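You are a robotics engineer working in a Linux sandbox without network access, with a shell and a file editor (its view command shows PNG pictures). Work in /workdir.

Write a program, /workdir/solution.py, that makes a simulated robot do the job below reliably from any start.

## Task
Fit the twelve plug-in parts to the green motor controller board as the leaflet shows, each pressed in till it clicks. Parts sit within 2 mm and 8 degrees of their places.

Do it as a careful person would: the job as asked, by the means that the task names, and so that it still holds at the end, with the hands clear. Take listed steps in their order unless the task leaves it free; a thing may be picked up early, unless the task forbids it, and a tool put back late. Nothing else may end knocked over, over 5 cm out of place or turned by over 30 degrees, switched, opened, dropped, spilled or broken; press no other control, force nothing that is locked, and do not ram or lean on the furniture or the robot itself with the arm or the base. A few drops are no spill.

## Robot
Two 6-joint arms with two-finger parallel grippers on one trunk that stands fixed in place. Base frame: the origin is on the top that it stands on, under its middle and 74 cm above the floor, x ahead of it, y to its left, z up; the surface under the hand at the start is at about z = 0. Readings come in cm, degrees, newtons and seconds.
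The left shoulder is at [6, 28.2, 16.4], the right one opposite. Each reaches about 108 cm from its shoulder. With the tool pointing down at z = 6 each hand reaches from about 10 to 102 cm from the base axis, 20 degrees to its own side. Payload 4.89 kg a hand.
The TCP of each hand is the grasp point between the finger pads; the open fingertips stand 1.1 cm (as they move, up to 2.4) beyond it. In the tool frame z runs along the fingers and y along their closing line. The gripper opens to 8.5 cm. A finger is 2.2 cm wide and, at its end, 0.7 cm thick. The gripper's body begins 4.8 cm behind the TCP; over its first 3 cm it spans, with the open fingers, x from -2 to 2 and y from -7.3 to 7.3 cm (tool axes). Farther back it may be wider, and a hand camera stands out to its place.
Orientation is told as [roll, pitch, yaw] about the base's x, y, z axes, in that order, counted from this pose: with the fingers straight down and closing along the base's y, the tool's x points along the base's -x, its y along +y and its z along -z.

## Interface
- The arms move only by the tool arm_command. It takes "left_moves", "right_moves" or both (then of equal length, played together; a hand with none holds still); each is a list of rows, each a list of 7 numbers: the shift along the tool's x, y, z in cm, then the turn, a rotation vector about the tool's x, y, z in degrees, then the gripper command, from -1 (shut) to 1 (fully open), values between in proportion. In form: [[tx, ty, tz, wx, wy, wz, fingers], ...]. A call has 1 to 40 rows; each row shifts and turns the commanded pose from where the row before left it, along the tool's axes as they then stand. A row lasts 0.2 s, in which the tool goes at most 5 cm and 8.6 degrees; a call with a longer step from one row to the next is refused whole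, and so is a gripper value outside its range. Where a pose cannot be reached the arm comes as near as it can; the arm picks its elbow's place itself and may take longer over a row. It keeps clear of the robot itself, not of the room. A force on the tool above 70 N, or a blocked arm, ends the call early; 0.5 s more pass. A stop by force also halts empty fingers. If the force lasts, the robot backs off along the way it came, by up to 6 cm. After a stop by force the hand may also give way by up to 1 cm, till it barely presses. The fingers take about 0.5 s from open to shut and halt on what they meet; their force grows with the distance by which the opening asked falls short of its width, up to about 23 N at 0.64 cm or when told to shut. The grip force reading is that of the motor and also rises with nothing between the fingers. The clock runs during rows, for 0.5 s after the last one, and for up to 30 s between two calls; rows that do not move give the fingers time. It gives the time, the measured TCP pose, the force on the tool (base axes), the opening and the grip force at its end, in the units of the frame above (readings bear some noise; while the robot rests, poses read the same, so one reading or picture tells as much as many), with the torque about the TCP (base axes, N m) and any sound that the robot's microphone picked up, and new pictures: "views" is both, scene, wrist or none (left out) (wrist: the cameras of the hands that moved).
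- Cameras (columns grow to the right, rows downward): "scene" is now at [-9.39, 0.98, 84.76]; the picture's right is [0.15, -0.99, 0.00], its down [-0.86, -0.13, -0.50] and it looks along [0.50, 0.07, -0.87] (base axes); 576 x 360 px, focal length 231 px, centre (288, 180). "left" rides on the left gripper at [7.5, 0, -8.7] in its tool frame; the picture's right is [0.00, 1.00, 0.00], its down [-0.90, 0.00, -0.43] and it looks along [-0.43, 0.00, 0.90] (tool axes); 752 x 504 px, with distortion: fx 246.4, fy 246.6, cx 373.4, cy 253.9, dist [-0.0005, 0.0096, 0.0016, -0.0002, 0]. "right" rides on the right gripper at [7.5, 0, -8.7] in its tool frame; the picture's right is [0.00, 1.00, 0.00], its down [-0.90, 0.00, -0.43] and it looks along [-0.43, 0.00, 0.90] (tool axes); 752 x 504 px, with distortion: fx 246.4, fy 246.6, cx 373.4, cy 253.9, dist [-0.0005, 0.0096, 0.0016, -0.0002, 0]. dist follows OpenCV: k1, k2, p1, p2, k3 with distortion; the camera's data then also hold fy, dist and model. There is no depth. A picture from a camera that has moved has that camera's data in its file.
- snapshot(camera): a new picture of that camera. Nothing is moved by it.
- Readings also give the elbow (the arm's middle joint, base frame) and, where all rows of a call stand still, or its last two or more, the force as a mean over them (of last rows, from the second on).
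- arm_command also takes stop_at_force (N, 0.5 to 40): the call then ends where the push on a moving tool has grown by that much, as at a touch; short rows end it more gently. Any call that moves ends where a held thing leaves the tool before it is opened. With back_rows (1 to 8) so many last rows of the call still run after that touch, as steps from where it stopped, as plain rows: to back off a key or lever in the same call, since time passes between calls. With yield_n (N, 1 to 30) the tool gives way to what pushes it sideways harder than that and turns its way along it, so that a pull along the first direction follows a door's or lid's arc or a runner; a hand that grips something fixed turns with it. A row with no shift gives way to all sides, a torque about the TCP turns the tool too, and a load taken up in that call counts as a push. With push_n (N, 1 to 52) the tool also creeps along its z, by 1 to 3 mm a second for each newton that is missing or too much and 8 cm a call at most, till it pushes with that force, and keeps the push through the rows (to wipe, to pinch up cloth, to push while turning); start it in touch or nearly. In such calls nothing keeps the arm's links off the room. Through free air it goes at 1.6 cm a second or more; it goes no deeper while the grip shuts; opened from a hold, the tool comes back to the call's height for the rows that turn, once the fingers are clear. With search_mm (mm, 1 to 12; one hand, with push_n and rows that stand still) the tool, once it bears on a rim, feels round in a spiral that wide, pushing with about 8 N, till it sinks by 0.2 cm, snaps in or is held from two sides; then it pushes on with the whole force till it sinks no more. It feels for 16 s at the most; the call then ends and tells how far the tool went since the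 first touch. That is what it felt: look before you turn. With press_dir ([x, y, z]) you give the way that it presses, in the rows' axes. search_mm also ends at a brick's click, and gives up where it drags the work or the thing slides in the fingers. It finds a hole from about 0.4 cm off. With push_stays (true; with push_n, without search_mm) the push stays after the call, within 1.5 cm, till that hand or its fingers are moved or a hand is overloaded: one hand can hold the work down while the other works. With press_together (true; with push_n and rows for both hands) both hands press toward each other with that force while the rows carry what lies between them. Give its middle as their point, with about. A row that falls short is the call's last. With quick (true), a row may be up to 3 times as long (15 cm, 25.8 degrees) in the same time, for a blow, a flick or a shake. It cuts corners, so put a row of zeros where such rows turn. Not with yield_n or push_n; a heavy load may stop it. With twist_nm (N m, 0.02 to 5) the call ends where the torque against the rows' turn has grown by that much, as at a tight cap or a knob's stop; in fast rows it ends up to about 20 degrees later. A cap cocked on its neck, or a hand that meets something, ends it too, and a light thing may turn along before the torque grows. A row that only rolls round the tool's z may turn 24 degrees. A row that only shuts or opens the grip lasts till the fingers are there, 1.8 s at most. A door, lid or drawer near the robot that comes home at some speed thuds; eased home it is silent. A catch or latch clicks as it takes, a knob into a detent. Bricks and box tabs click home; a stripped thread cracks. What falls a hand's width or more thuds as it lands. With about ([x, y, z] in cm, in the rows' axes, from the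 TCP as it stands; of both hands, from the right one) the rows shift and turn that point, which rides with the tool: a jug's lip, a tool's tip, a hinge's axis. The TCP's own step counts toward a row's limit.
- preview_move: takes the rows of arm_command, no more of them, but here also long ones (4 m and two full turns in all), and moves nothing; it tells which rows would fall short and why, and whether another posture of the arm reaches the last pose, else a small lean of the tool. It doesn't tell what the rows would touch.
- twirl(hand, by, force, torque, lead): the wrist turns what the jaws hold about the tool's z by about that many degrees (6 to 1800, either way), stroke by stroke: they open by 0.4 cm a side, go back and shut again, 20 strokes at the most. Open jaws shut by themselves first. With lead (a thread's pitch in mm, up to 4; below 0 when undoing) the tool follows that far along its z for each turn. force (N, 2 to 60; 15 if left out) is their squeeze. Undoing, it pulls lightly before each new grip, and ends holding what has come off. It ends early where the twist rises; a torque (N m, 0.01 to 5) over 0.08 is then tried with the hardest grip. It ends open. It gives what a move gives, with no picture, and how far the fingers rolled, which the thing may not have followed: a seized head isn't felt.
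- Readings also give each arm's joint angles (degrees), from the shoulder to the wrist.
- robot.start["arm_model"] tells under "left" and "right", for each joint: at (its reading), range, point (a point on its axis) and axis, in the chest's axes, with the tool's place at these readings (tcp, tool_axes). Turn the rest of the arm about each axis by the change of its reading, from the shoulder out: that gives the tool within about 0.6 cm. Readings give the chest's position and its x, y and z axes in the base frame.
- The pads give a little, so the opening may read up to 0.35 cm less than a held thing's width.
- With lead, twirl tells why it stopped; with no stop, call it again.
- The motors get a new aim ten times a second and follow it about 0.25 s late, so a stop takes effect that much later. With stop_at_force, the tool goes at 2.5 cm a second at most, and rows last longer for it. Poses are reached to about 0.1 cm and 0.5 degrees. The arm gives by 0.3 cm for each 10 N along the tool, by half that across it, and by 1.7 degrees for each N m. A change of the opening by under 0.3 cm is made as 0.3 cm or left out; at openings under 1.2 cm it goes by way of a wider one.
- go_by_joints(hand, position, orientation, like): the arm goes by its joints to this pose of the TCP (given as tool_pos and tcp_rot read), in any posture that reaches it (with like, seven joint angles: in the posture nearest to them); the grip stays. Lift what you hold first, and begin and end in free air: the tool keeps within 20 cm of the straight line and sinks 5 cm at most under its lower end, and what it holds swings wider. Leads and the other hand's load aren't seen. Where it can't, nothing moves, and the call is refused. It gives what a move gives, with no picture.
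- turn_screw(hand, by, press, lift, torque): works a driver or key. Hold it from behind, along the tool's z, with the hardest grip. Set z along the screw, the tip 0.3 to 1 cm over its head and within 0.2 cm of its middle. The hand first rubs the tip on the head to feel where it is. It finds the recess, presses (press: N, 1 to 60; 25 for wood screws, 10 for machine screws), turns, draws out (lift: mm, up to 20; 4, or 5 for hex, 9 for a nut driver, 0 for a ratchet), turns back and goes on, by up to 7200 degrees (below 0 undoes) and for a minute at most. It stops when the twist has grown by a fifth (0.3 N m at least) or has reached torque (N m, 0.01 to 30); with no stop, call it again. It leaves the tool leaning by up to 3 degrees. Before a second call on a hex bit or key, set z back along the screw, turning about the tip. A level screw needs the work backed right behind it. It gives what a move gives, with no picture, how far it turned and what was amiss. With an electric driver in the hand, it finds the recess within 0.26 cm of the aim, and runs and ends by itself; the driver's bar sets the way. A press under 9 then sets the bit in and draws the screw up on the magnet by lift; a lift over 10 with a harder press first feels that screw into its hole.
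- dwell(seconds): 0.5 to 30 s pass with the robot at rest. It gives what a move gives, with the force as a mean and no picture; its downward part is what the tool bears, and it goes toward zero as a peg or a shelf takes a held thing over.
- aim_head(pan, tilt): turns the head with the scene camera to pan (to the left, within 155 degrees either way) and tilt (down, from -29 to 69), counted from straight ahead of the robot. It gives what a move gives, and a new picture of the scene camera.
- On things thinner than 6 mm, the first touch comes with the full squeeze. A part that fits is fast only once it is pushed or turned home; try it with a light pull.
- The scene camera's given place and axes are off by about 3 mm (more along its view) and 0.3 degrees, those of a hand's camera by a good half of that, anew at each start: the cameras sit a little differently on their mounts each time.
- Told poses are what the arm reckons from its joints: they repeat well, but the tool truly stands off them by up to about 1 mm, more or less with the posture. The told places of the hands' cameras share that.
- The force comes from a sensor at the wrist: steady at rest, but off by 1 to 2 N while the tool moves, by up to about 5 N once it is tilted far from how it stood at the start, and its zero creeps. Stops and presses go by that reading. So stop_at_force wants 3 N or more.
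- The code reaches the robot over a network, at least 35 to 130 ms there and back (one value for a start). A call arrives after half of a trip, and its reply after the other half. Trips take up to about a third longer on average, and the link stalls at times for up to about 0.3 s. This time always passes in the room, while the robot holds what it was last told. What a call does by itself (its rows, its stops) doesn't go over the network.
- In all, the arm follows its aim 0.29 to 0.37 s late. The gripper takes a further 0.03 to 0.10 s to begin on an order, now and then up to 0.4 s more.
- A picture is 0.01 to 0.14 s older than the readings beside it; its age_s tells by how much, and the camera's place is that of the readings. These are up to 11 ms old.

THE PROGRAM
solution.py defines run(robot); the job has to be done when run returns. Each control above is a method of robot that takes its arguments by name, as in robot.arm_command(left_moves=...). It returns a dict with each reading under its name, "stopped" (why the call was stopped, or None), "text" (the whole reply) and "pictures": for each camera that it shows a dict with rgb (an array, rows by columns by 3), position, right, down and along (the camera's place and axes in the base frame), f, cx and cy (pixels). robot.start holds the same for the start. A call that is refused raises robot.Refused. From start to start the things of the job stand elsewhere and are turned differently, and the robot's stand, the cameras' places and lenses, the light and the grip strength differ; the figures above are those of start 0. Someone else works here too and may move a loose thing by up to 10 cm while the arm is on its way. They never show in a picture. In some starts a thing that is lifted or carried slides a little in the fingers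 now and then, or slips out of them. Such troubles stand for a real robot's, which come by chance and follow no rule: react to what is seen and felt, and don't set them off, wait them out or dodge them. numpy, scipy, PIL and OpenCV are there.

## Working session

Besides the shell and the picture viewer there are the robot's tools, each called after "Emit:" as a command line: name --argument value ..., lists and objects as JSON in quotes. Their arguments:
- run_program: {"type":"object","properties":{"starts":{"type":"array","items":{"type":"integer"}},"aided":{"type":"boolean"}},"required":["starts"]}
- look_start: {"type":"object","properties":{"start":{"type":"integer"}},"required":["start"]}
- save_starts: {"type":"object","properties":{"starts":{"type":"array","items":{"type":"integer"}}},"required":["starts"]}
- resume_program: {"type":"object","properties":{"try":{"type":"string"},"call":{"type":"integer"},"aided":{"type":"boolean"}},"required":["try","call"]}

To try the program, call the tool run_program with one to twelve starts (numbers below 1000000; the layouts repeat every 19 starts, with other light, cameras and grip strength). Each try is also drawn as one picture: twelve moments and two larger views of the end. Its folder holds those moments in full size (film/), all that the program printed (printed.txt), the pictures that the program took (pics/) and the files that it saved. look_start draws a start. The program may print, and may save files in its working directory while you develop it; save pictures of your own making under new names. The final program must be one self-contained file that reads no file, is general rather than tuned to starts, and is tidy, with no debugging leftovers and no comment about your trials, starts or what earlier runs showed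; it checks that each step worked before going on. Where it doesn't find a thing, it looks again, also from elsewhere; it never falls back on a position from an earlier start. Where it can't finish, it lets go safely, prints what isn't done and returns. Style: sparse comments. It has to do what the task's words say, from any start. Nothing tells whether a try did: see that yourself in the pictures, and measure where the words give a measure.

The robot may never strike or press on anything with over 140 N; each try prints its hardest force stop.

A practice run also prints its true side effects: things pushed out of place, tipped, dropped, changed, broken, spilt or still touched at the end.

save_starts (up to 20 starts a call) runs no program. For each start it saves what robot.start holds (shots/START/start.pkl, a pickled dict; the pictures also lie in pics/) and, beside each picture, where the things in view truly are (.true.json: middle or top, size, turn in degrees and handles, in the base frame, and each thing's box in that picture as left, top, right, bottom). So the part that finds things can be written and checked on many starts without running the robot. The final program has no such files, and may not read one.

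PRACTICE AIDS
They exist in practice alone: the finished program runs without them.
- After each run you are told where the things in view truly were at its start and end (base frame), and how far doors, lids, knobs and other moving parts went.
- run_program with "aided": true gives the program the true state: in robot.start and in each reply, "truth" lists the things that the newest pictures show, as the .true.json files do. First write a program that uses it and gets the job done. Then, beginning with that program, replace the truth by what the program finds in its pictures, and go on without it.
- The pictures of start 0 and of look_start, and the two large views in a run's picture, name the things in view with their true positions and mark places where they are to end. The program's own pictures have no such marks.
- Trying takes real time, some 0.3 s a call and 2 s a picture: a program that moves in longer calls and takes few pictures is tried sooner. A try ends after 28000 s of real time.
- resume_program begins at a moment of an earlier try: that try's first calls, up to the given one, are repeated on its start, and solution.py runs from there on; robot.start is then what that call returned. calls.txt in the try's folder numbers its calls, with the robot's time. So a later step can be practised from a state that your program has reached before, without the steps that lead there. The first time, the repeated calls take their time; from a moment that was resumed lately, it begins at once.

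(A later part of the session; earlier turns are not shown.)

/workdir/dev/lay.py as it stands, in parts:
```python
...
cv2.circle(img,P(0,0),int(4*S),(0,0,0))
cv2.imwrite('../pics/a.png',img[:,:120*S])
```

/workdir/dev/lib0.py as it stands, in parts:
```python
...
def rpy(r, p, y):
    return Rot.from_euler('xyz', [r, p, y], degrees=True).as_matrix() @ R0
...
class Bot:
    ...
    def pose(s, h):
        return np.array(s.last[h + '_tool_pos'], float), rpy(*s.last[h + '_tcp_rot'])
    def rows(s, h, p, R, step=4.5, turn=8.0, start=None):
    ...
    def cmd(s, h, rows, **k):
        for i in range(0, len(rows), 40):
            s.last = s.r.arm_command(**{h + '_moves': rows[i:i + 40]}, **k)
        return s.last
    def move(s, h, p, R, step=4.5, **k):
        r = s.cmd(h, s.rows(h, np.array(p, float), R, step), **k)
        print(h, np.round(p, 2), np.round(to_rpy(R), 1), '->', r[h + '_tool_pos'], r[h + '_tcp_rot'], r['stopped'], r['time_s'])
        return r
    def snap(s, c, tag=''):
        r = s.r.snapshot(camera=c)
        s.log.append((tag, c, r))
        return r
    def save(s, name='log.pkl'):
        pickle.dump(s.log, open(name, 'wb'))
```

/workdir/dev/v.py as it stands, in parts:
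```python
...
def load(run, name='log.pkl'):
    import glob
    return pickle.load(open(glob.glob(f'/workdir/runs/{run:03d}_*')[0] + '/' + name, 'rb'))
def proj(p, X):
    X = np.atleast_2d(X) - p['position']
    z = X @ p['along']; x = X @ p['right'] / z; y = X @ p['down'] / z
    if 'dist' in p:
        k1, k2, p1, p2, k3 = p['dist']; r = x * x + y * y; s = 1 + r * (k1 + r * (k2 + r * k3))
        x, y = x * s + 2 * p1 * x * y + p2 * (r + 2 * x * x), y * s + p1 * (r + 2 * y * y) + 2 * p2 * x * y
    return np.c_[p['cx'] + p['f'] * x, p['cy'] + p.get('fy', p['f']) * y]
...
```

View /workdir/pics/a.png

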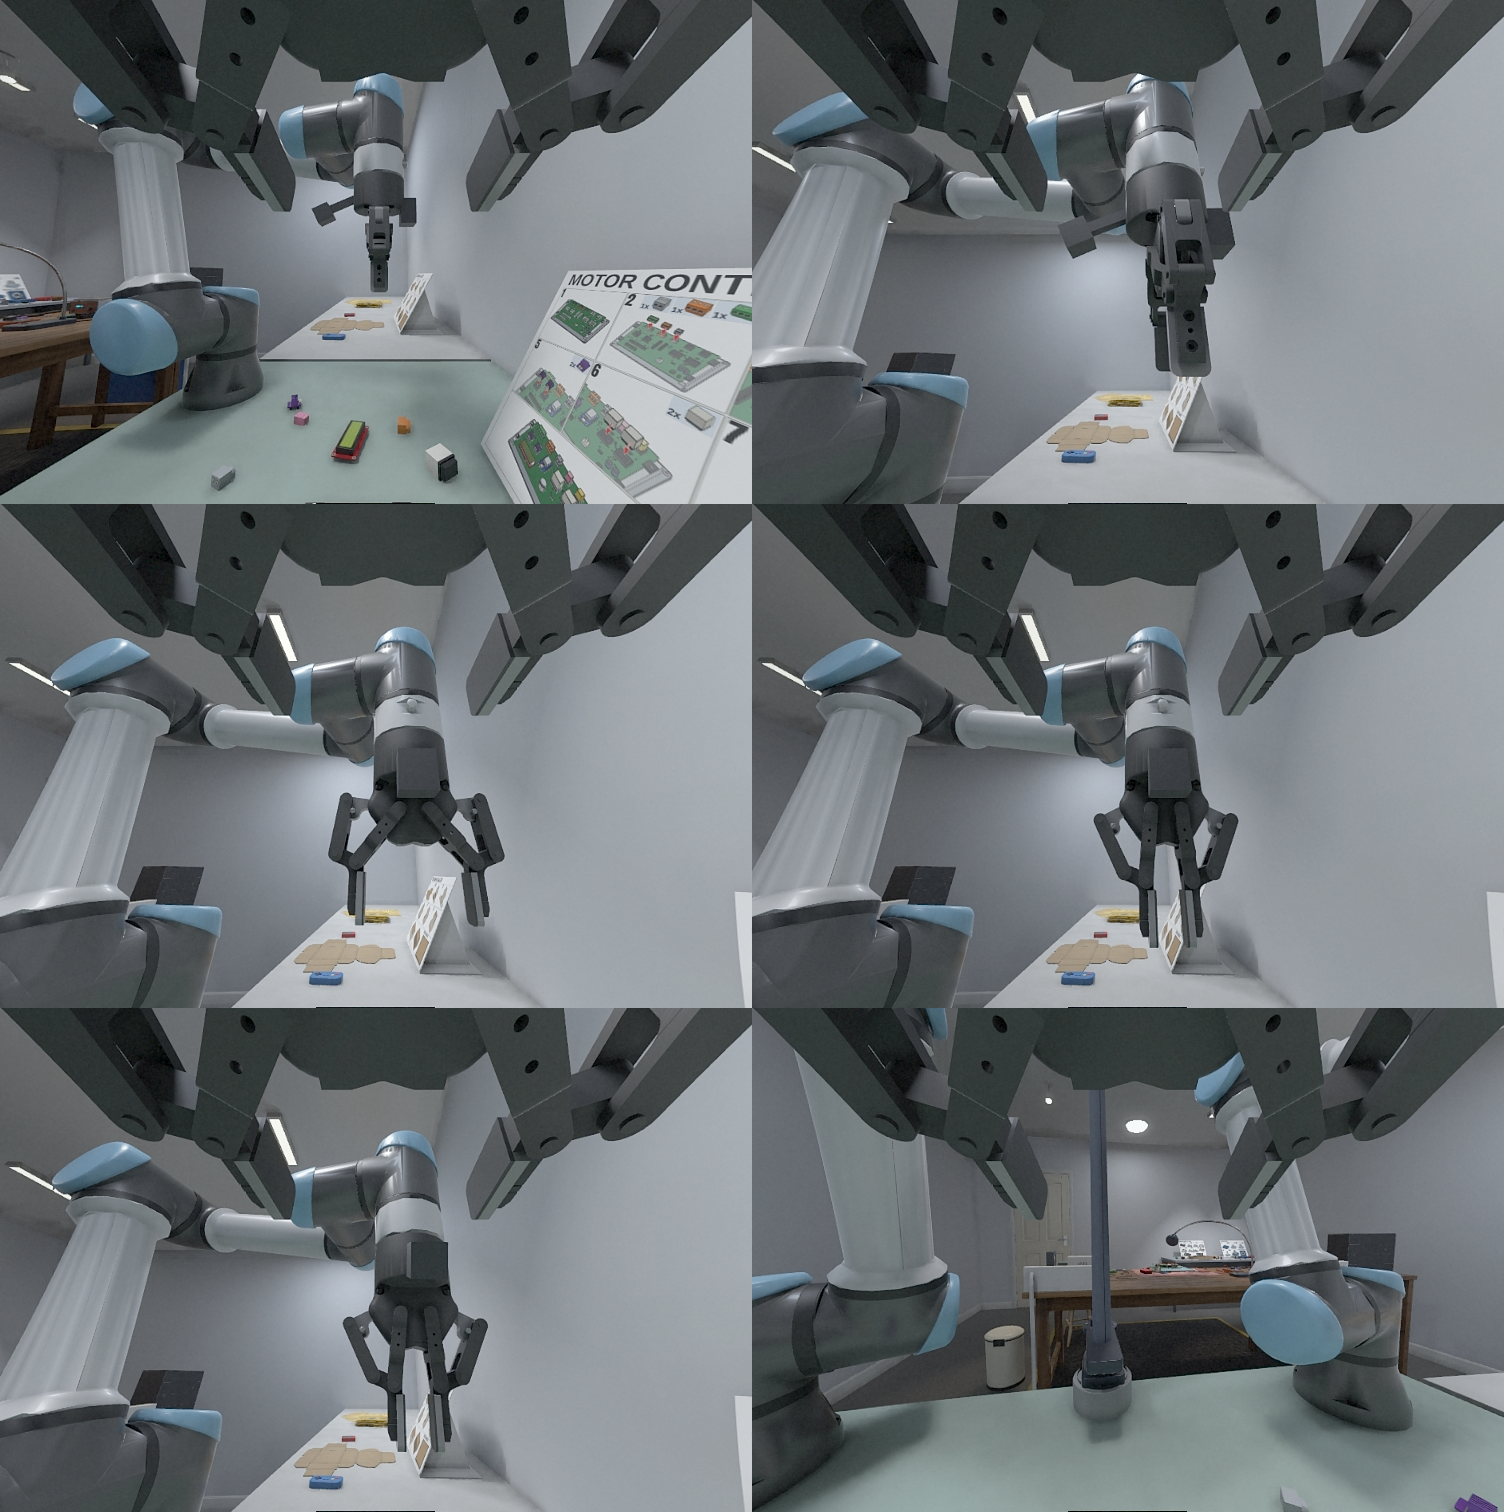

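View /workdir/pics/b.png

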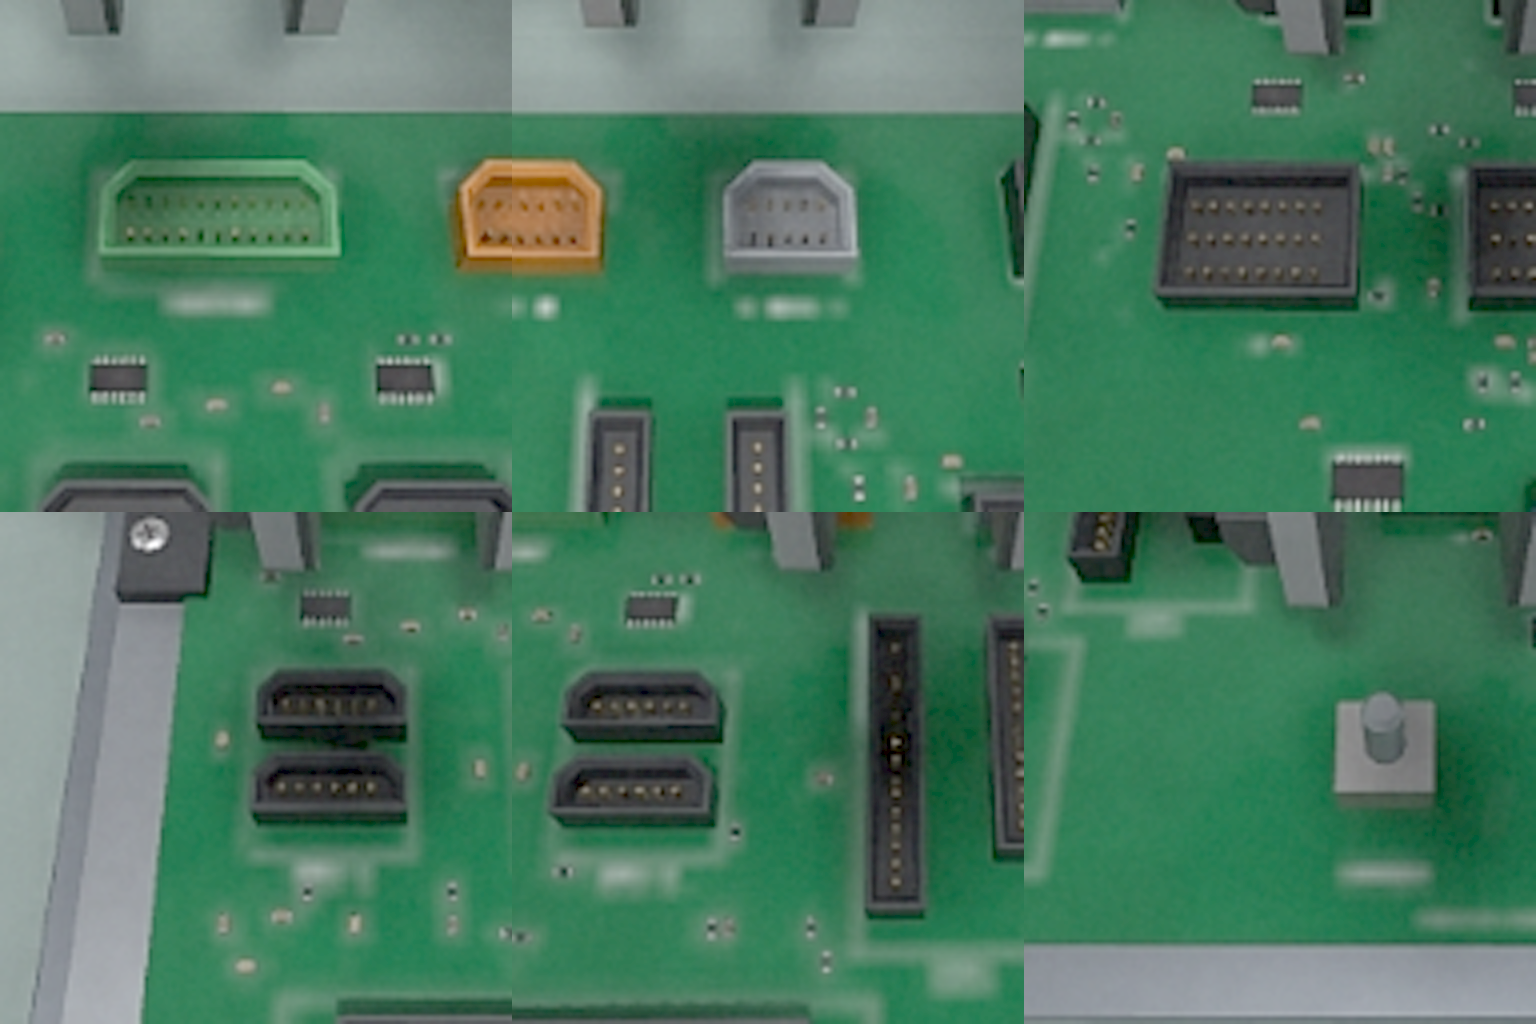

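```bash
cd /workdir/dev; cat > ba.py <<'EOF'
from v import *
from scipy.optimize import least_squares
from scipy.spatial.transform import Rotation as Rot
L=load(4)
B=[r['pictures'][c] for t,c,r in L if t=='board']
def ortho(p,z,x0=27,x1=48,y0=-14,y1=18,S=40):
    xs=x1-(np.arange(int((x1-x0)*S))+.5)/S; ys=y1-(np.arange(int((y1-y0)*S))+.5)/S
    X,Y=np.meshgrid(xs,ys,indexing='ij')
    u=proj(p,np.c_[X.ravel(),Y.ravel(),np.full(X.size,z)]).reshape(*X.shape,2).astype(np.float32)
    im=cv2.remap(p['rgb'][:,:,::-1],u[...,0],u[...,1],cv2.INTER_CUBIC)
    m=(u[...,0]>3)&(u[...,0]<748)&(u[...,1]>4)&(u[...,1]<265)
    return im,m
def fix(p,c):
    A=np.array([p['right'],p['down'],p['along']]).T
    q=dict(p); q['position']=p['position']+A@c[:3]
    A=A@Rot.from_rotvec(c[3:6]).as_matrix(); q['right'],q['down'],q['along']=A.T
    return q
def ray(p,u):
    n=cv2.undistortPoints(np.array(u,float).reshape(-1,1,2),np.array([[p['f'],0,p['cx']],[0,p['fy'],p['cy']],[0,0,1]]),np.array(p['dist'])).reshape(-1,2)
    return n[:,:1]*p['right']+n[:,1:]*p['down']+p['along']
def hit(p,u,z):
    d=ray(p,u); return p['position']+d*((z-p['position'][2])/d[:,2])[:,None]
if __name__=='__main__':
    sift=cv2.SIFT_create(contrastThreshold=0.015)
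    F=[]
    for p in B:
        im,m=ortho(p,1.8,S=25)
        g=(255*(cv2.cvtColor(im,cv2.COLOR_BGR2GRAY)/255.)**.6).astype(np.uint8)
        k,d=sift.detectAndCompute(g,m.astype(np.uint8))
        ok=[i for i,a in enumerate(k) if a.size<8]
        k=[k[i] for i in ok]; d=d[ok]
        xy=np.array([[48-(a.pt[1]+.25)/25,18-(a.pt[0]+.25)/25,1.8] for a in k])
        F.append((xy,d,proj(p,xy)))
    M=[]
    for i in range(len(B)):
        for j in range(i):
            for a,b in cv2.BFMatcher().knnMatch(F[i][1],F[j][1],k=2):
                if a.distance<.7*b.distance and np.linalg.norm(F[i][0][a.queryIdx]-F[j][0][a.trainIdx])<.9:
                    M.append((i,j,*F[i][2][a.queryIdx],*F[j][2][a.trainIdx]))
    M=np.array(M); print(len(M))
    def res(v):
        P=[fix(fix(p,v[:6]),v[7+6*i:13+6*i]) for i,p in enumerate(B)]
        A=np.zeros((len(M),3));C=A.copy()
        for i,p in enumerate(P):
            s=M[:,0]==i
            if s.any(): A[s]=hit(p,M[s,2:4],v[6])
            s=M[:,1]==i
            if s.any(): C[s]=hit(p,M[s,4:6],v[6])
        r=(A-C)[:,:2].ravel()/.02
        return np.r_[np.sign(r)*np.sqrt(np.log1p(r*r)),v[:3]/.15,v[3:6]/.003,(v[7:].reshape(-1,6)/np.array([.02]*3+[.0006]*3)).ravel()]
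    for z0 in (1.4,1.7,2.0):
        v=np.zeros(7+6*len(B)); v[6]=z0
        o=least_squares(res,v,x_scale='jac',max_nfev=40); print(o.cost,o.x[:3].round(3),np.degrees(o.x[3:6]).round(2),o.x[6])
    print(o.x[7:].reshape(-1,6)[:,:3].round(3))
    pickle.dump([fix(fix(p,o.x[:6]),o.x[7+6*i:13+6*i]) for i,p in enumerate(B)],open('B4.pkl','wb'))
EOF
python3 ba.py
```

```text
815
1002.2535832253275 [0.12  0.032 0.029] [ 0.12  0.09 -0.04] 2.312834004676945
1002.253580940517 [0.12  0.032 0.029] [ 0.12  0.09 -0.04] 2.312826053667156
1002.2535809197627 [0.12  0.032 0.029] [ 0.12  0.09 -0.04] 2.3128268758490713
[[-0.008 -0.013 -0.025]
 [ 0.007  0.015  0.014]
 [ 0.005 -0.017  0.027]
 [-0.007  0.005  0.012]
 [-0.013  0.    -0.015]
 [-0.017  0.012 -0.001]
 [ 0.01   0.001  0.004]
 [ 0.023 -0.005 -0.011]
 [ 0.013 -0.001 -0.003]
 [-0.008  0.001 -0.006]
 [ 0.007  0.009 -0.002]
 [-0.01  -0.006  0.004]
 [-0.003  0.001  0.024]
 [ 0.003 -0.002 -0.022]]
```

```bash
cd /workdir/dev; cat > t.py <<'EOF'
from ba import *
B=pickle.load(open('B4.pkl','rb'))
out=[]
for z in (2.26,2.95):
    acc=0;W=0
    for p in B:
        im,m=ortho(p,z,S=40,x0=29,x1=47,y0=-12,y1=17)
        xs=47-(np.arange(im.shape[0])+.5)/40; ys=17-(np.arange(im.shape[1])+.5)/40
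        c=p['position']+p['down']*[1,1,0]*1.5
        w=m*np.exp(-((xs[:,None]-c[0])**2+(ys[None]-c[1])**2)/12)+1e-30
        acc=acc+im*w[...,None];W=W+w
    im=(255*(acc/W[...,None]/255)**.55).astype(np.uint8)
    for x in range(30,47): cv2.putText(im,str(x),(0,(47-x)*40+4),0,.4,(0,0,255))
    for y in range(-11,17): cv2.putText(im,str(y),((17-y)*40-5,10),0,.4,(0,0,255))
    out.append(im)
cv2.imwrite('../pics/a.png',np.vstack(out))
EOF
python3 t.py
```

```text
(no output)
```

View /workdir/pics/a.png

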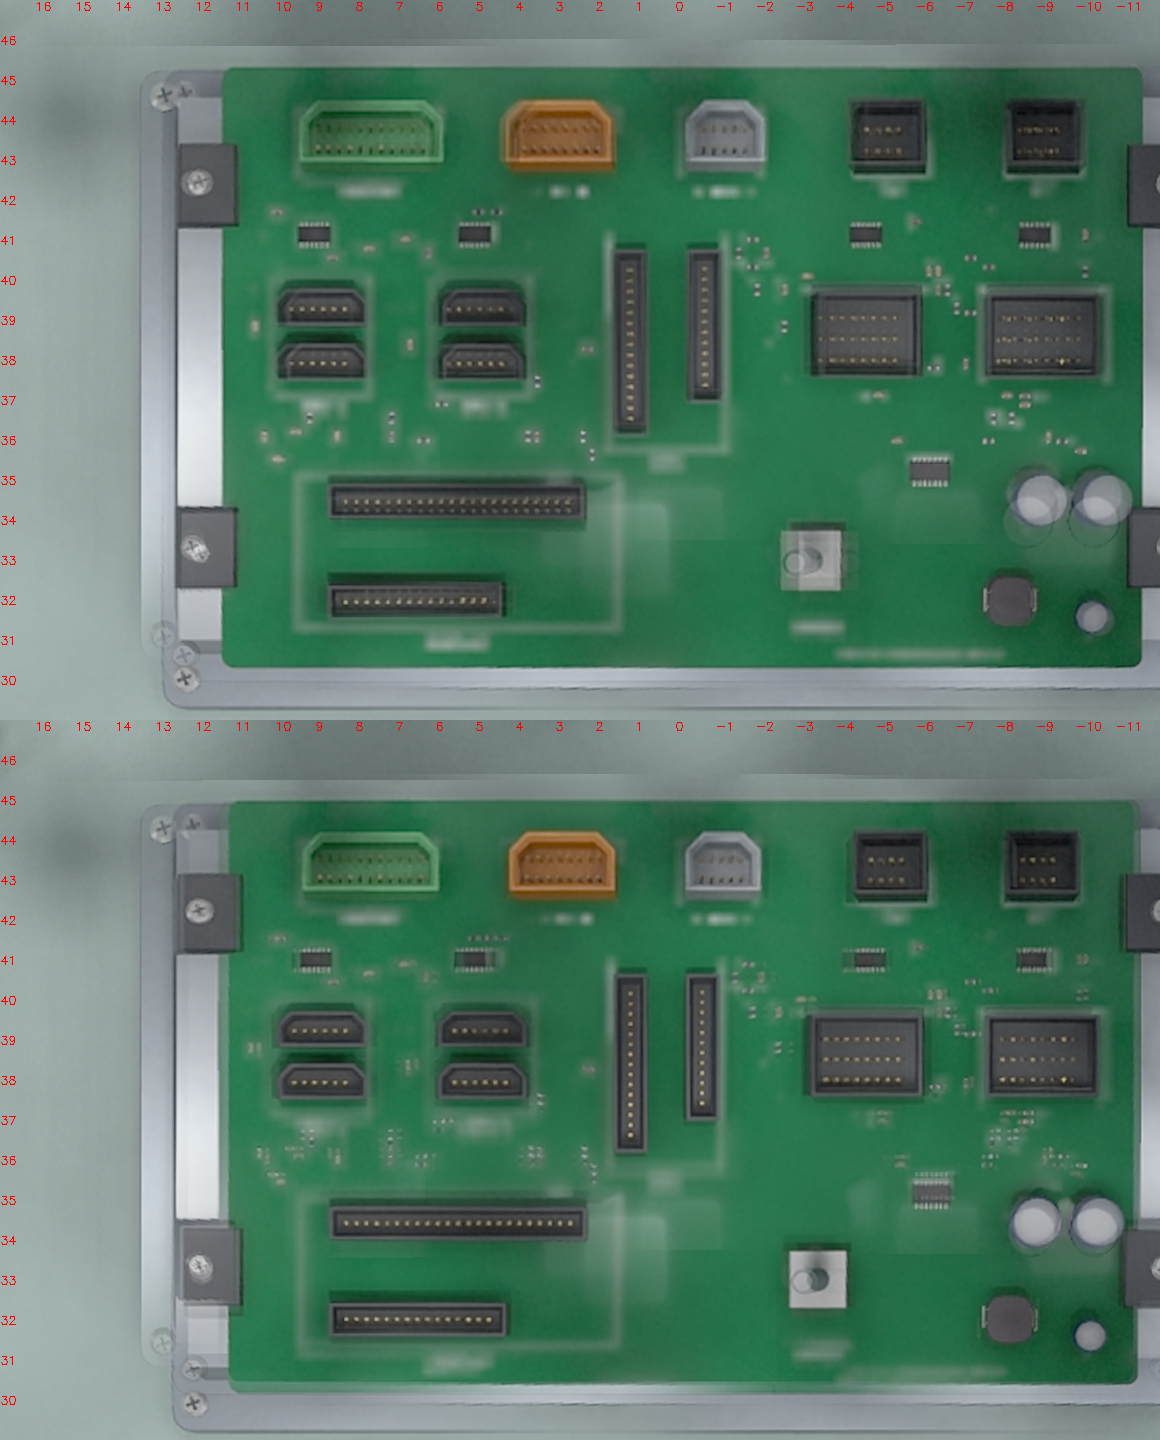

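```bash
cd /workdir/dev; cat > e4.py <<'EOF'
def show(b, h, tag):
    r = b.last
    print(tag, r['time_s'], r[h + '_tool_pos'], r[h + '_tcp_rot'], r[h + '_wrist_force'], r[h + '_width'], r[h + '_gripper_force'], r['stopped'], [k for k in r if k not in b.r.start and 'allow' not in k])
def run(robot):
    b = Bot(robot); h = 'right'
    b.move('left', [45, 40, 30], rpy(0, 0, 0))
    b.move(h, [40, -20, 6], rpy(0, 0, 0))
    for i in range(3):
        b.last = robot.dwell(seconds=0.5); show(b, h, 'dwell')
    for i in range(3):
        b.cmd(h, [[0] * 6 + [1]]); show(b, h, 'zero')
    for i in range(3):
        b.cmd(h, [[0.03] + [0] * 5 + [1]]); show(b, h, 'x.03')
    for i in range(3):
        b.move(h, [40, -20, 6], rpy(0, 0, 0)); b.last = robot.dwell(seconds=0.5); show(b, h, 'corr')
    for g in (1, .5, 0, -.3, -.6, -1):
        b.g[h] = g
        b.cmd(h, [[0] * 6 + [g]]); show(b, h, f'g {g}')
        b.snap(h, 'fing')
        b.move(h, [40, -20, 2.9], rpy(0, 0, 0))
        b.cmd(h, [[0, 0, .08, 0, 0, 0, g]] * 30, stop_at_force=4); show(b, h, 'touch')
        if g == 1: print(b.last['text'])
        b.last = robot.dwell(seconds=0.5); show(b, h, 'dwell')
        b.move(h, [40, -20, 6], rpy(0, 0, 0))
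    b.g[h] = 0
    b.move(h, [30, -20, 8], rpy(0, 0, -46))
    b.move(h, [20.2, -22.4, 8], rpy(0, 0, -46))
    b.move(h, [20.2, -22.4, 2.9], rpy(0, 0, -46))
    b.snap(h, 'pre')
    b.g[h] = -1
    b.cmd(h, [[0] * 6 + [-1]]); show(b, h, 'shut')
    b.snap(h, 'held')
    b.move(h, [20.2, -22.4, 8], rpy(0, 0, -46)); show(b, h, 'lift')
    print(b.snap(h, 'held')['truth'])
    b.move(h, [30, -10, 9], rpy(0, 0, -46))
    b.move(h, [38.55, 4.95, 9], rpy(0, 0, 90))
    b.move(h, [38.55, 4.95, 6.4], rpy(0, 0, 90))
    b.move(h, [38.55, 4.95, 6.4], rpy(0, 0, 90))
    b.snap(h, 'above')
    for i in range(22):
        b.cmd(h, [[0, 0, .1, 0, 0, 0, -1]]); show(b, h, 'down')
        if 'sound' in b.last['text'] or 'click' in b.last['text']: print(b.last['text'])
        if b.last[h + '_wrist_force'][2] > 35: break
    b.snap(h, 'in')
    b.g[h] = -.1
    b.cmd(h, [[0] * 6 + [-.1]])
    b.move(h, [38.55, 4.95, 8], rpy(0, 0, 90))
    print([t for t in b.snap(h, 'after')['truth'] if 'driver' in t['name']])
    b.save()
EOF
cat lib0.py e4.py > ../solution.py
```

```text
(no output)
```

Emit:
run_program --starts '[0]' --aided true

```text
start 0: the program ran to its end; ended at 99 s after 87 calls; force stops 0; side effects: none; picture: runs/005_start0/film.png
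truly, at the start (base frame, cm): green terminal block middle [50.9, 3.6, 0.7], turned 44.0 degrees; orange terminal block middle [44.2, 28.6, 0.7], turned -98.0 degrees; pink fuse middle [26.3, 30.6, 0.7], turned -111.0 degrees; yellow fuse middle [36.0, -30.4, 0.7], turned 143.0 degrees; white relay middle [48.3, 19.9, 1.1], turned -148.0 degrees; white relay middle [24.3, -6.0, 1.1], turned 97.0 degrees; purple motor driver middle [20.2, -22.4, 1.1], turned 134.0 degrees; purple motor driver middle [23.4, 35.5, 1.1], turned 108.0 degrees; blue processor module middle [47.0, -33.9, 0.8], turned 17.0 degrees; red display module middle [35.8, 24.9, 0.9], turned 78.0 degrees; black knob middle [25.7, -28.1, 0.9], turned 109.0 degrees; leaflet middle [64.5, 3.2, 13.3], turned -91.0 degrees
truly, at the end (base frame, cm): green terminal block middle [50.9, 3.6, 0.7], turned 44.0 degrees; orange terminal block middle [44.2, 28.6, 0.7], turned -98.0 degrees; grey terminal block middle [20.4, 18.5, 0.7], turned -28.0 degrees; pink fuse middle [26.3, 30.6, 0.7], turned -111.0 degrees; white relay middle [48.3, 19.9, 1.1], turned -148.0 degrees; white relay middle [24.3, -6.0, 1.1], turned 97.0 degrees; purple motor driver middle [38.6, 5.0, 3.5], turned -90.0 degrees; purple motor driver middle [23.4, 35.5, 1.1], turned 108.0 degrees; blue processor module middle [47.0, -33.9, 0.8], turned 17.0 degrees; red display module middle [35.8, 24.9, 0.9], turned 78.0 degrees; black knob middle [25.7, -28.1, 0.9], turned 109.0 degrees; leaflet middle [64.5, 3.2, 13.3], turned -91.0 degrees
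5.8, 24.9, 0.9], 'size': [7.6, 3.6, 1.7], 'yaw': 78.0, 'tilt': 0, 'foot_top_z': [0.0, 1.7]}, {'name': 'black knob', 'centre': [25.7, -28.1, 0.9], 'size': [2.3, 2.3, 1.8], 'yaw': 109.0, 'tilt': 0, 'foot_top_z': [0.0, 1.8]}, {'name': 'teal lithium cell', 'centre': [28.8, -65.8, 1.3], 'size': [1.8, 6.5, 1.8], 'yaw': -90.0, 'tilt': 0, 'foot_top_z': [0.4, 2.2]}]
right [ 30 -10   9] [  0.   0. -46.] -> [29.99, -9.9, 9.02] [-0.1, 0.1, -45.9] None 73.7
right [38.55  4.95  9.  ] [ 0.  0. 90.] -> [38.55, 4.91, 9.12] [-0.1, -0.5, 89.8] None 77.9
right [38.55  4.95  6.4 ] [ 0.  0. 90.] -> [38.59, 4.95, 6.44] [-0.1, 0.1, 90.3] None 78.8
right [38.55  4.95  6.4 ] [ 0.  0. 90.] -> [38.58, 4.96, 6.38] [0.0, 0.1, 90.2] None 79.7
down 80.8 [38.57, 4.94, 6.29] [0.0, 0.1, 90.2] [0.7, -0.2, 0.7] 1.2 22.6 None []
down 81.8 [38.59, 4.96, 6.17] [0.0, 0.1, 89.7] [0.1, 0.4, 1.2] 1.2 22.5 None []
down 82.7 [38.59, 4.96, 6.16] [0.0, 0.1, 89.7] [-0.2, 0.4, 3.3] 1.2 23.0 None []
down 83.6 [38.6, 4.98, 6.15] [0.0, 0.1, 89.7] [-0.5, 0.0, 5.8] 1.2 22.3 None []
down 84.6 [38.59, 4.98, 6.15] [-0.2, 0.1, 89.7] [0.9, -0.2, 7.9] 1.2 22.7 None []
down 85.5 [38.61, 5.01, 6.14] [0.0, 0.1, 89.7] [-1.3, -0.7, 10.5] 1.2 22.9 None []
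down 86.5 [38.6, 5.0, 6.16] [-0.2, 0.1, 89.7] [-0.3, -1.6, 12.5] 1.2 22.6 None []
down 87.4 [38.6, 5.0, 6.16] [-0.2, 0.1, 89.7] [-0.5, -2.2, 15.0] 1.2 23.2 None []
down 88.6 [38.6, 5.0, 6.15] [-0.2, 0.1, 89.8] [-1.0, -2.8, 17.3] 1.2 23.2 None []
down 89.5 [38.61, 4.97, 6.07] [-0.1, 0.1, 89.7] [-0.7, -3.6, 18.9] 1.2 22.3 None ['heard']
down 90.5 [38.62, 4.96, 6.07] [-0.1, 0.0, 89.7] [-1.0, -2.7, 20.7] 1.2 23.3 None []
down 91.4 [38.62, 4.97, 6.07] [-0.2, 0.0, 89.7] [-1.6, -3.3, 23.7] 1.2 22.8 None []
down 92.3 [38.62, 4.97, 6.06] [-0.2, 0.0, 89.7] [-2.3, -3.6, 26.3] 1.2 22.8 None []
down 93.3 [38.62, 4.96, 6.06] [-0.2, 0.0, 89.7] [-2.8, -4.0, 28.2] 1.2 23.7 None []
down 94.2 [38.62, 4.97, 6.05] [-0.2, 0.1, 89.8] [-2.8, -4.5, 31.2] 1.2 23.0 None []
down 95.2 [38.62, 4.97, 6.03] [-0.2, 0.1, 89.8] [-3.6, -5.3, 33.3] 1.2 23.1 None []
down 96.1 [38.62, 4.97, 6.03] [-0.1, 0.1, 89.7] [-4.0, -5.8, 35.7] 1.2 22.2 None []
right [38.55  4.95  8.  ] [ 0.  0. 90.] -> [38.51, 4.95, 6.62] [0.0, 0.1, 90.3] None 99.2
[{'name': 'purple motor driver', 'centre': [38.6, 5.0, 3.5], 'size': [2.1, 2.6, 2.1], 'yaw': -90.0, 'tilt': 0, 'foot_top_z': [2.4, 4.5]}, {'name': 'purple motor driver', 'centre': [23.4, 35.5, 1.1], 'size': [2.1, 2.6, 2.1], 'yaw': 108.0, 'tilt': 0, 'foot_top_z': [0.0, 2.1]}]
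```

```bash
cd /workdir; cut -c1-260 runs/005*/printed.txt | grep -v '^left_\|^chest\|^head'
```

```text
left [45 40 30] [0. 0. 0.] -> [44.93, 40.02, 30.01] [-0.2, -0.2, 0.0] None 1.7
right [ 40 -20   6] [0. 0. 0.] -> [40.0, -19.97, 5.98] [-0.1, 0.0, -0.1] None 3.8
dwell 4.9 [40.02, -19.98, 6.0] [0.0, 0.0, -0.1] [-0.1, 0.0, 0.2] 8.52 0.0 None ['left_mean force', 'right_mean force']
dwell 6.0 [40.02, -19.98, 6.0] [0.0, 0.0, -0.1] [0.2, 0.2, -0.1] 8.52 0.1 None ['left_mean force', 'right_mean force']
dwell 7.0 [40.02, -19.98, 6.0] [0.0, 0.0, -0.1] [-0.2, 0.2, 0.0] 8.52 0.1 None ['left_mean force', 'right_mean force']
zero 8.0 [40.02, -19.98, 6.0] [0.0, 0.0, -0.1] [0.1, 0.0, 0.2] 8.52 0.0 None ['left_mean force', 'right_mean force']
zero 8.9 [40.02, -19.98, 6.0] [0.0, 0.0, -0.1] [-0.3, -0.2, 0.0] 8.52 0.1 None ['left_mean force', 'right_mean force']
zero 9.9 [40.02, -19.98, 6.0] [0.0, 0.0, -0.1] [0.0, 0.1, 0.1] 8.52 0.1 None ['left_mean force', 'right_mean force']
x.03 10.8 [40.02, -19.98, 6.0] [0.0, 0.0, -0.1] [0.0, 0.2, 0.2] 8.52 0.1 None []
x.03 11.8 [39.93, -19.99, 5.98] [0.0, 0.0, -0.1] [0.3, -0.2, 0.1] 8.52 0.0 None []
x.03 12.7 [39.93, -19.99, 5.98] [0.0, 0.0, -0.1] [-0.3, -0.1, 0.2] 8.52 0.0 None []
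right [ 40 -20   6] [0. 0. 0.] -> [40.01, -19.96, 5.99] [0.0, 0.0, -0.1] None 13.7
corr 14.8 [40.02, -19.96, 5.99] [0.0, 0.0, -0.1] [-0.2, -0.2, 0.0] 8.52 0.0 None ['left_mean force', 'right_mean force']
right [ 40 -20   6] [0. 0. 0.] -> [40.02, -19.96, 5.99] [0.0, 0.0, -0.1] None 15.7
corr 16.8 [40.02, -19.96, 5.99] [0.0, 0.0, -0.1] [-0.3, -0.2, 0.0] 8.52 0.2 None ['left_mean force', 'right_mean force']
right [ 40 -20   6] [0. 0. 0.] -> [39.98, -20.09, 6.06] [0.0, 0.0, -0.1] None 17.7
corr 18.8 [39.98, -20.09, 6.05] [0.0, 0.0, 0.4] [-0.4, -0.8, 0.6] 8.52 0.1 None ['left_mean force', 'right_mean force']
g 1 19.8 [39.98, -20.09, 6.05] [0.0, 0.0, 0.4] [-0.2, -0.7, 0.6] 8.52 0.1 None ['left_mean force', 'right_mean force']
right [ 40.  -20.    2.9] [0. 0. 0.] -> [39.97, -20.01, 2.92] [0.0, 0.1, -0.1] None 20.8
touch 26.8 [40.0, -20.0, 1.05] [0.0, 0.0, -0.1] [0.2, -0.2, 1.5] 8.52 0.1 stopped in row 27 (right hand): the force on the tool changed by as much as was asked; the commanded pose now lies on the row's line, as far along as the tool got ['stopped in row 27 (ri
time_s: 26.8
right_tool_pos: [40.0, -20.0, 1.05]
right_tcp_rot: [0.0, 0.0, -0.1]
right_wrist_force: [0.2, -0.2, 1.5]
right_moment: [0.02, 0.0, 0.02]
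right_width: 8.52
right_gripper_force: 0.1
right_joint angles: [13.6, 9.6, 0.0, 137.8, 147.4, 90.0, 13.7]
right_elbow: [12.7, -39.72, 58.29]
right joints allow a turn about the tool's z of: [160.0, -180.0]
stopped in row 27 (right hand): the force on the tool changed by as much as was asked; the commanded pose now lies on the row's line, as far along as the tool got
dwell 27.9 [40.0, -20.0, 1.05] [0.0, 0.0, -0.1] [0.3, 0.0, 1.1] 8.52 0.2 None ['left_mean force', 'right_mean force']
right [ 40 -20   6] [0. 0. 0.] -> [39.95, -20.01, 6.0] [0.0, 0.0, -0.1] None 29.0
g 0.5 30.2 [39.92, -20.01, 6.01] [0.0, 0.0, -0.1] [-0.1, 0.5, 0.3] 6.4 0.1 None ['left_mean force', 'right_mean force']
right [ 40.  -20.    2.9] [0. 0. 0.] -> [40.06, -19.94, 2.93] [0.0, 0.1, -0.1] None 31.2
touch 35.5 [40.06, -19.98, 1.77] [0.0, 0.0, -0.1] [-0.3, 0.3, 1.4] 6.44 0.4 stopped in row 18 (right hand): the force on the tool changed by as much as was asked; the commanded pose now lies on the row's line, as far along as the tool got ['stopped in row 18 (
dwell 36.6 [40.06, -19.98, 1.77] [0.0, 0.0, -0.1] [-0.1, 0.2, 0.9] 6.44 0.6 None ['left_mean force', 'right_mean force']
right [ 40 -20   6] [0. 0. 0.] -> [39.96, -19.98, 5.98] [0.0, 0.0, -0.1] None 37.5
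g 0 38.7 [39.96, -19.98, 5.99] [0.0, 0.0, -0.1] [0.1, -0.7, 1.3] 4.2 0.0 None ['left_mean force', 'right_mean force']
right [ 40.  -20.    2.9] [0. 0. 0.] -> [40.05, -19.98, 2.93] [0.0, 0.1, 0.4] None 39.7
touch 42.9 [40.04, -19.96, 2.19] [0.0, 0.1, 0.4] [0.3, -0.7, 0.9] 4.2 0.0 stopped in row 13 (right hand): the force on the tool changed by as much as was asked; the commanded pose now lies on the row's line, as far along as the tool got ['stopped in row 13 (ri
dwell 44.0 [40.04, -19.96, 2.19] [0.0, 0.1, 0.4] [0.1, -0.6, 0.9] 4.2 0.0 None ['left_mean force', 'right_mean force']
right [ 40 -20   6] [0. 0. 0.] -> [39.98, -20.06, 6.02] [0.0, 0.0, -0.1] None 44.9
g -0.3 46.1 [39.98, -20.07, 6.03] [0.0, 0.1, -0.1] [-0.3, 0.4, 0.1] 3.0 0.1 None ['left_mean force', 'right_mean force']
right [ 40.  -20.    2.9] [0. 0. 0.] -> [39.96, -20.0, 2.86] [0.0, -0.1, -0.1] None 47.1
touch 49.6 [40.04, -19.97, 2.35] [0.0, -0.1, -0.1] [-1.0, 0.4, 1.7] 3.0 0.2 stopped in row 9 (right hand): the force on the tool changed by as much as was asked; the commanded pose now lies on the row's line, as far along as the tool got ['stopped in row 9 (ri
dwell 50.7 [40.04, -19.97, 2.35] [0.0, -0.2, -0.1] [-1.0, 0.4, 1.5] 3.0 0.0 None ['left_mean force', 'right_mean force']
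right [ 40 -20   6] [0. 0. 0.] -> [39.95, -20.0, 5.99] [0.0, -0.2, -0.1] None 51.7
g -0.6 52.8 [39.96, -20.0, 5.99] [0.0, -0.2, -0.1] [-0.5, -0.4, -0.1] 1.72 0.1 None ['left_mean force', 'right_mean force']
right [ 40.  -20.    2.9] [0. 0. 0.] -> [39.97, -19.97, 2.91] [-0.1, 0.3, -0.1] None 53.9
touch 56.3 [40.0, -19.98, 2.42] [-0.1, 0.3, -0.1] [-0.1, 0.0, 1.5] 1.72 0.0 stopped in row 9 (right hand): the force on the tool changed by as much as was asked; the commanded pose now lies on the row's line, as far along as the tool got ['stopped in row 9 (ri
dwell 57.4 [40.0, -19.98, 2.42] [-0.1, 0.3, -0.1] [-0.1, -0.3, 1.0] 1.72 0.1 None ['left_mean force', 'right_mean force']
right [ 40 -20   6] [0. 0. 0.] -> [39.96, -19.99, 5.97] [0.0, -0.2, 0.4] None 58.4
g -1 59.5 [39.96, -19.99, 5.99] [0.0, -0.1, 0.4] [0.2, -0.1, 0.9] 0.0 17.3 None ['left_mean force', 'right_mean force']
right [ 40.  -20.    2.9] [0. 0. 0.] -> [40.03, -20.08, 2.88] [0.0, -0.1, -0.1] None 60.6
touch 63.2 [40.05, -20.07, 2.38] [0.0, -0.1, -0.1] [0.1, -0.3, 1.8] 0.0 17.7 stopped in row 10 (right hand): the force on the tool changed by as much as was asked; the commanded pose now lies on the row's line, as far along as the tool got ['stopped in row 10 
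dwell 64.3 [40.04, -20.07, 2.38] [0.0, -0.1, -0.1] [-0.4, -0.2, 1.0] 0.0 17.0 None ['left_mean force', 'right_mean force']
right [ 40 -20   6] [0. 0. 0.] -> [39.93, -19.96, 5.96] [0.0, 0.0, -0.1] None 65.3
right [ 30 -20   8] [  0.   0. -46.] -> [30.03, -20.0, 8.07] [-0.2, 0.1, -45.9] None 67.2
right [ 20.2 -22.4   8. ] [  0.   0. -46.] -> [20.28, -22.44, 7.93] [0.2, -0.1, -45.9] None 68.6
right [ 20.2 -22.4   2.9] [  0.   0. -46.] -> [20.18, -22.35, 3.67] [0.0, 0.0, -45.9] None 69.8
shut 71.0 [20.18, -22.35, 3.67] [0.1, -0.1, -45.9] [-1.0, -0.7, 1.3] 1.2 22.4 None ['left_mean force', 'right_mean force']
right [ 20.2 -22.4   8. ] [  0.   0. -46.] -> [20.17, -22.48, 7.98] [-0.2, 0.2, -46.4] None 72.1
lift 72.1 [20.17, -22.48, 7.98] [-0.2, 0.2, -46.4] [-0.1, 0.1, 0.1] 1.2 22.7 None []
[{'name': 'green terminal block', 'centre': [50.9, 3.6, 0.7], 'size': [3.2, 1.4, 2.1], 'yaw': 44.0, 'tilt': 90, 'foot_top_z': [0.0, 1.4]}, {'name': 'orange terminal block', 'centre': [44.2, 28.6, 0.7], 'size': [2.4, 1.4, 2.1], 'yaw': -98.0, 'tilt': 90, 'foot_t
right [ 30 -10   9] [  0.   0. -46.] -> [29.99, -9.9, 9.02] [-0.1, 0.1, -45.9] None 73.7
right [38.55  4.95  9.  ] [ 0.  0. 90.] -> [38.55, 4.91, 9.12] [-0.1, -0.5, 89.8] None 77.9
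right [38.55  4.95  6.4 ] [ 0.  0. 90.] -> [38.59, 4.95, 6.44] [-0.1, 0.1, 90.3] None 78.8
right [38.55  4.95  6.4 ] [ 0.  0. 90.] -> [38.58, 4.96, 6.38] [0.0, 0.1, 90.2] None 79.7
down 80.8 [38.57, 4.94, 6.29] [0.0, 0.1, 90.2] [0.7, -0.2, 0.7] 1.2 22.6 None []
down 81.8 [38.59, 4.96, 6.17] [0.0, 0.1, 89.7] [0.1, 0.4, 1.2] 1.2 22.5 None []
down 82.7 [38.59, 4.96, 6.16] [0.0, 0.1, 89.7] [-0.2, 0.4, 3.3] 1.2 23.0 None []
down 83.6 [38.6, 4.98, 6.15] [0.0, 0.1, 89.7] [-0.5, 0.0, 5.8] 1.2 22.3 None []
down 84.6 [38.59, 4.98, 6.15] [-0.2, 0.1, 89.7] [0.9, -0.2, 7.9] 1.2 22.7 None []
down 85.5 [38.61, 5.01, 6.14] [0.0, 0.1, 89.7] [-1.3, -0.7, 10.5] 1.2 22.9 None []
down 86.5 [38.6, 5.0, 6.16] [-0.2, 0.1, 89.7] [-0.3, -1.6, 12.5] 1.2 22.6 None []
down 87.4 [38.6, 5.0, 6.16] [-0.2, 0.1, 89.7] [-0.5, -2.2, 15.0] 1.2 23.2 None []
down 88.6 [38.6, 5.0, 6.15] [-0.2, 0.1, 89.8] [-1.0, -2.8, 17.3] 1.2 23.2 None []
down 89.5 [38.61, 4.97, 6.07] [-0.1, 0.1, 89.7] [-0.7, -3.6, 18.9] 1.2 22.3 None ['heard']
down 90.5 [38.62, 4.96, 6.07] [-0.1, 0.0, 89.7] [-1.0, -2.7, 20.7] 1.2 23.3 None []
down 91.4 [38.62, 4.97, 6.07] [-0.2, 0.0, 89.7] [-1.6, -3.3, 23.7] 1.2 22.8 None []
down 92.3 [38.62, 4.97, 6.06] [-0.2, 0.0, 89.7] [-2.3, -3.6, 26.3] 1.2 22.8 None []
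down 93.3 [38.62, 4.96, 6.06] [-0.2, 0.0, 89.7] [-2.8, -4.0, 28.2] 1.2 23.7 None []
down 94.2 [38.62, 4.97, 6.05] [-0.2, 0.1, 89.8] [-2.8, -4.5, 31.2] 1.2 23.0 None []
down 95.2 [38.62, 4.97, 6.03] [-0.2, 0.1, 89.8] [-3.6, -5.3, 33.3] 1.2 23.1 None []
down 96.1 [38.62, 4.97, 6.03] [-0.1, 0.1, 89.7] [-4.0, -5.8, 35.7] 1.2 22.2 None []
right [38.55  4.95  8.  ] [ 0.  0. 90.] -> [38.51, 4.95, 6.62] [0.0, 0.1, 90.3] None 99.2
[{'name': 'purple motor driver', 'centre': [38.6, 5.0, 3.5], 'size': [2.1, 2.6, 2.1], 'yaw': -90.0, 'tilt': 0, 'foot_top_z': [2.4, 4.5]}, {'name': 'purple motor driver', 'centre': [23.4, 35.5, 1.1], 'size': [2.1, 2.6, 2.1], 'yaw': 108.0, 'tilt': 0, 'foot_top_z
```

```bash
cd /workdir/dev; cat > e5.py <<'EOF'
import time
def run(robot):
    b = Bot(robot); h = 'right'
    b.move('left', [45, 40, 30], rpy(0, 0, 0))
    b.move(h, [40, -20, 6], rpy(0, 0, 0))
    def pv(*poses):
        st = b.pose(h); rows = []
        for p, R in poses:
            rows += b.rows(h, np.array(p, float), R, step=400, turn=400, start=st); st = (np.array(p, float), R)
        t = time.time()
        r = robot.preview_move(**{h + '_moves': rows})
        print([p for p, R in poses], round(time.time() - t, 2), {k: v for k, v in r.items() if k not in ('text',)}.keys(), r['text'], '\n')
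    pv(([30, -20, 6], rpy(0, 0, 0)))
    pv(([20.2, -22.4, 8], rpy(0, 0, -46)), ([20.2, -22.4, 2.9], rpy(0, 0, -46)))
    pv(([10, -30, 3], rpy(0, 0, 0)))
    pv(([2, 0, 6], rpy(0, 0, 0)))
    pv(([30, 20, 6], rpy(0, 0, 0)), ([6, 30, 3], rpy(0, 0, 0)))
    pv(([45, 40, 20], rpy(0, 0, 0)))
    pv(([40, -20, 6], rpy(0, 0, 170)), ([40, -20, 6], rpy(0, 0, 220)))
    pv(([40, -20, -3], rpy(0, 0, 0)))
    r = b.move(h, [12, -25, 6], rpy(0, 0, 0)); print(r['text'])
    r = b.move(h, [40, -20, 15], rpy(0, 0, 0))
    r = robot.go_by_joints(hand=h, position=[20, 10, 15], orientation=[0, 0, 90]); print(r['text'])
    r = robot.go_by_joints(hand=h, position=[40, -20, 25], orientation=[0, 0, 0], like=[13, 9, 0, 130, -50, -90, 170]); print(r['text'])
    try:
        r = robot.go_by_joints(hand=h, position=[8, -40, 5], orientation=[0, 0, 0]); print(r['text'])
    except robot.Refused as e: print('refused', e)
EOF
cat lib0.py e5.py > ../solution.py
```

```text
(no output)
```

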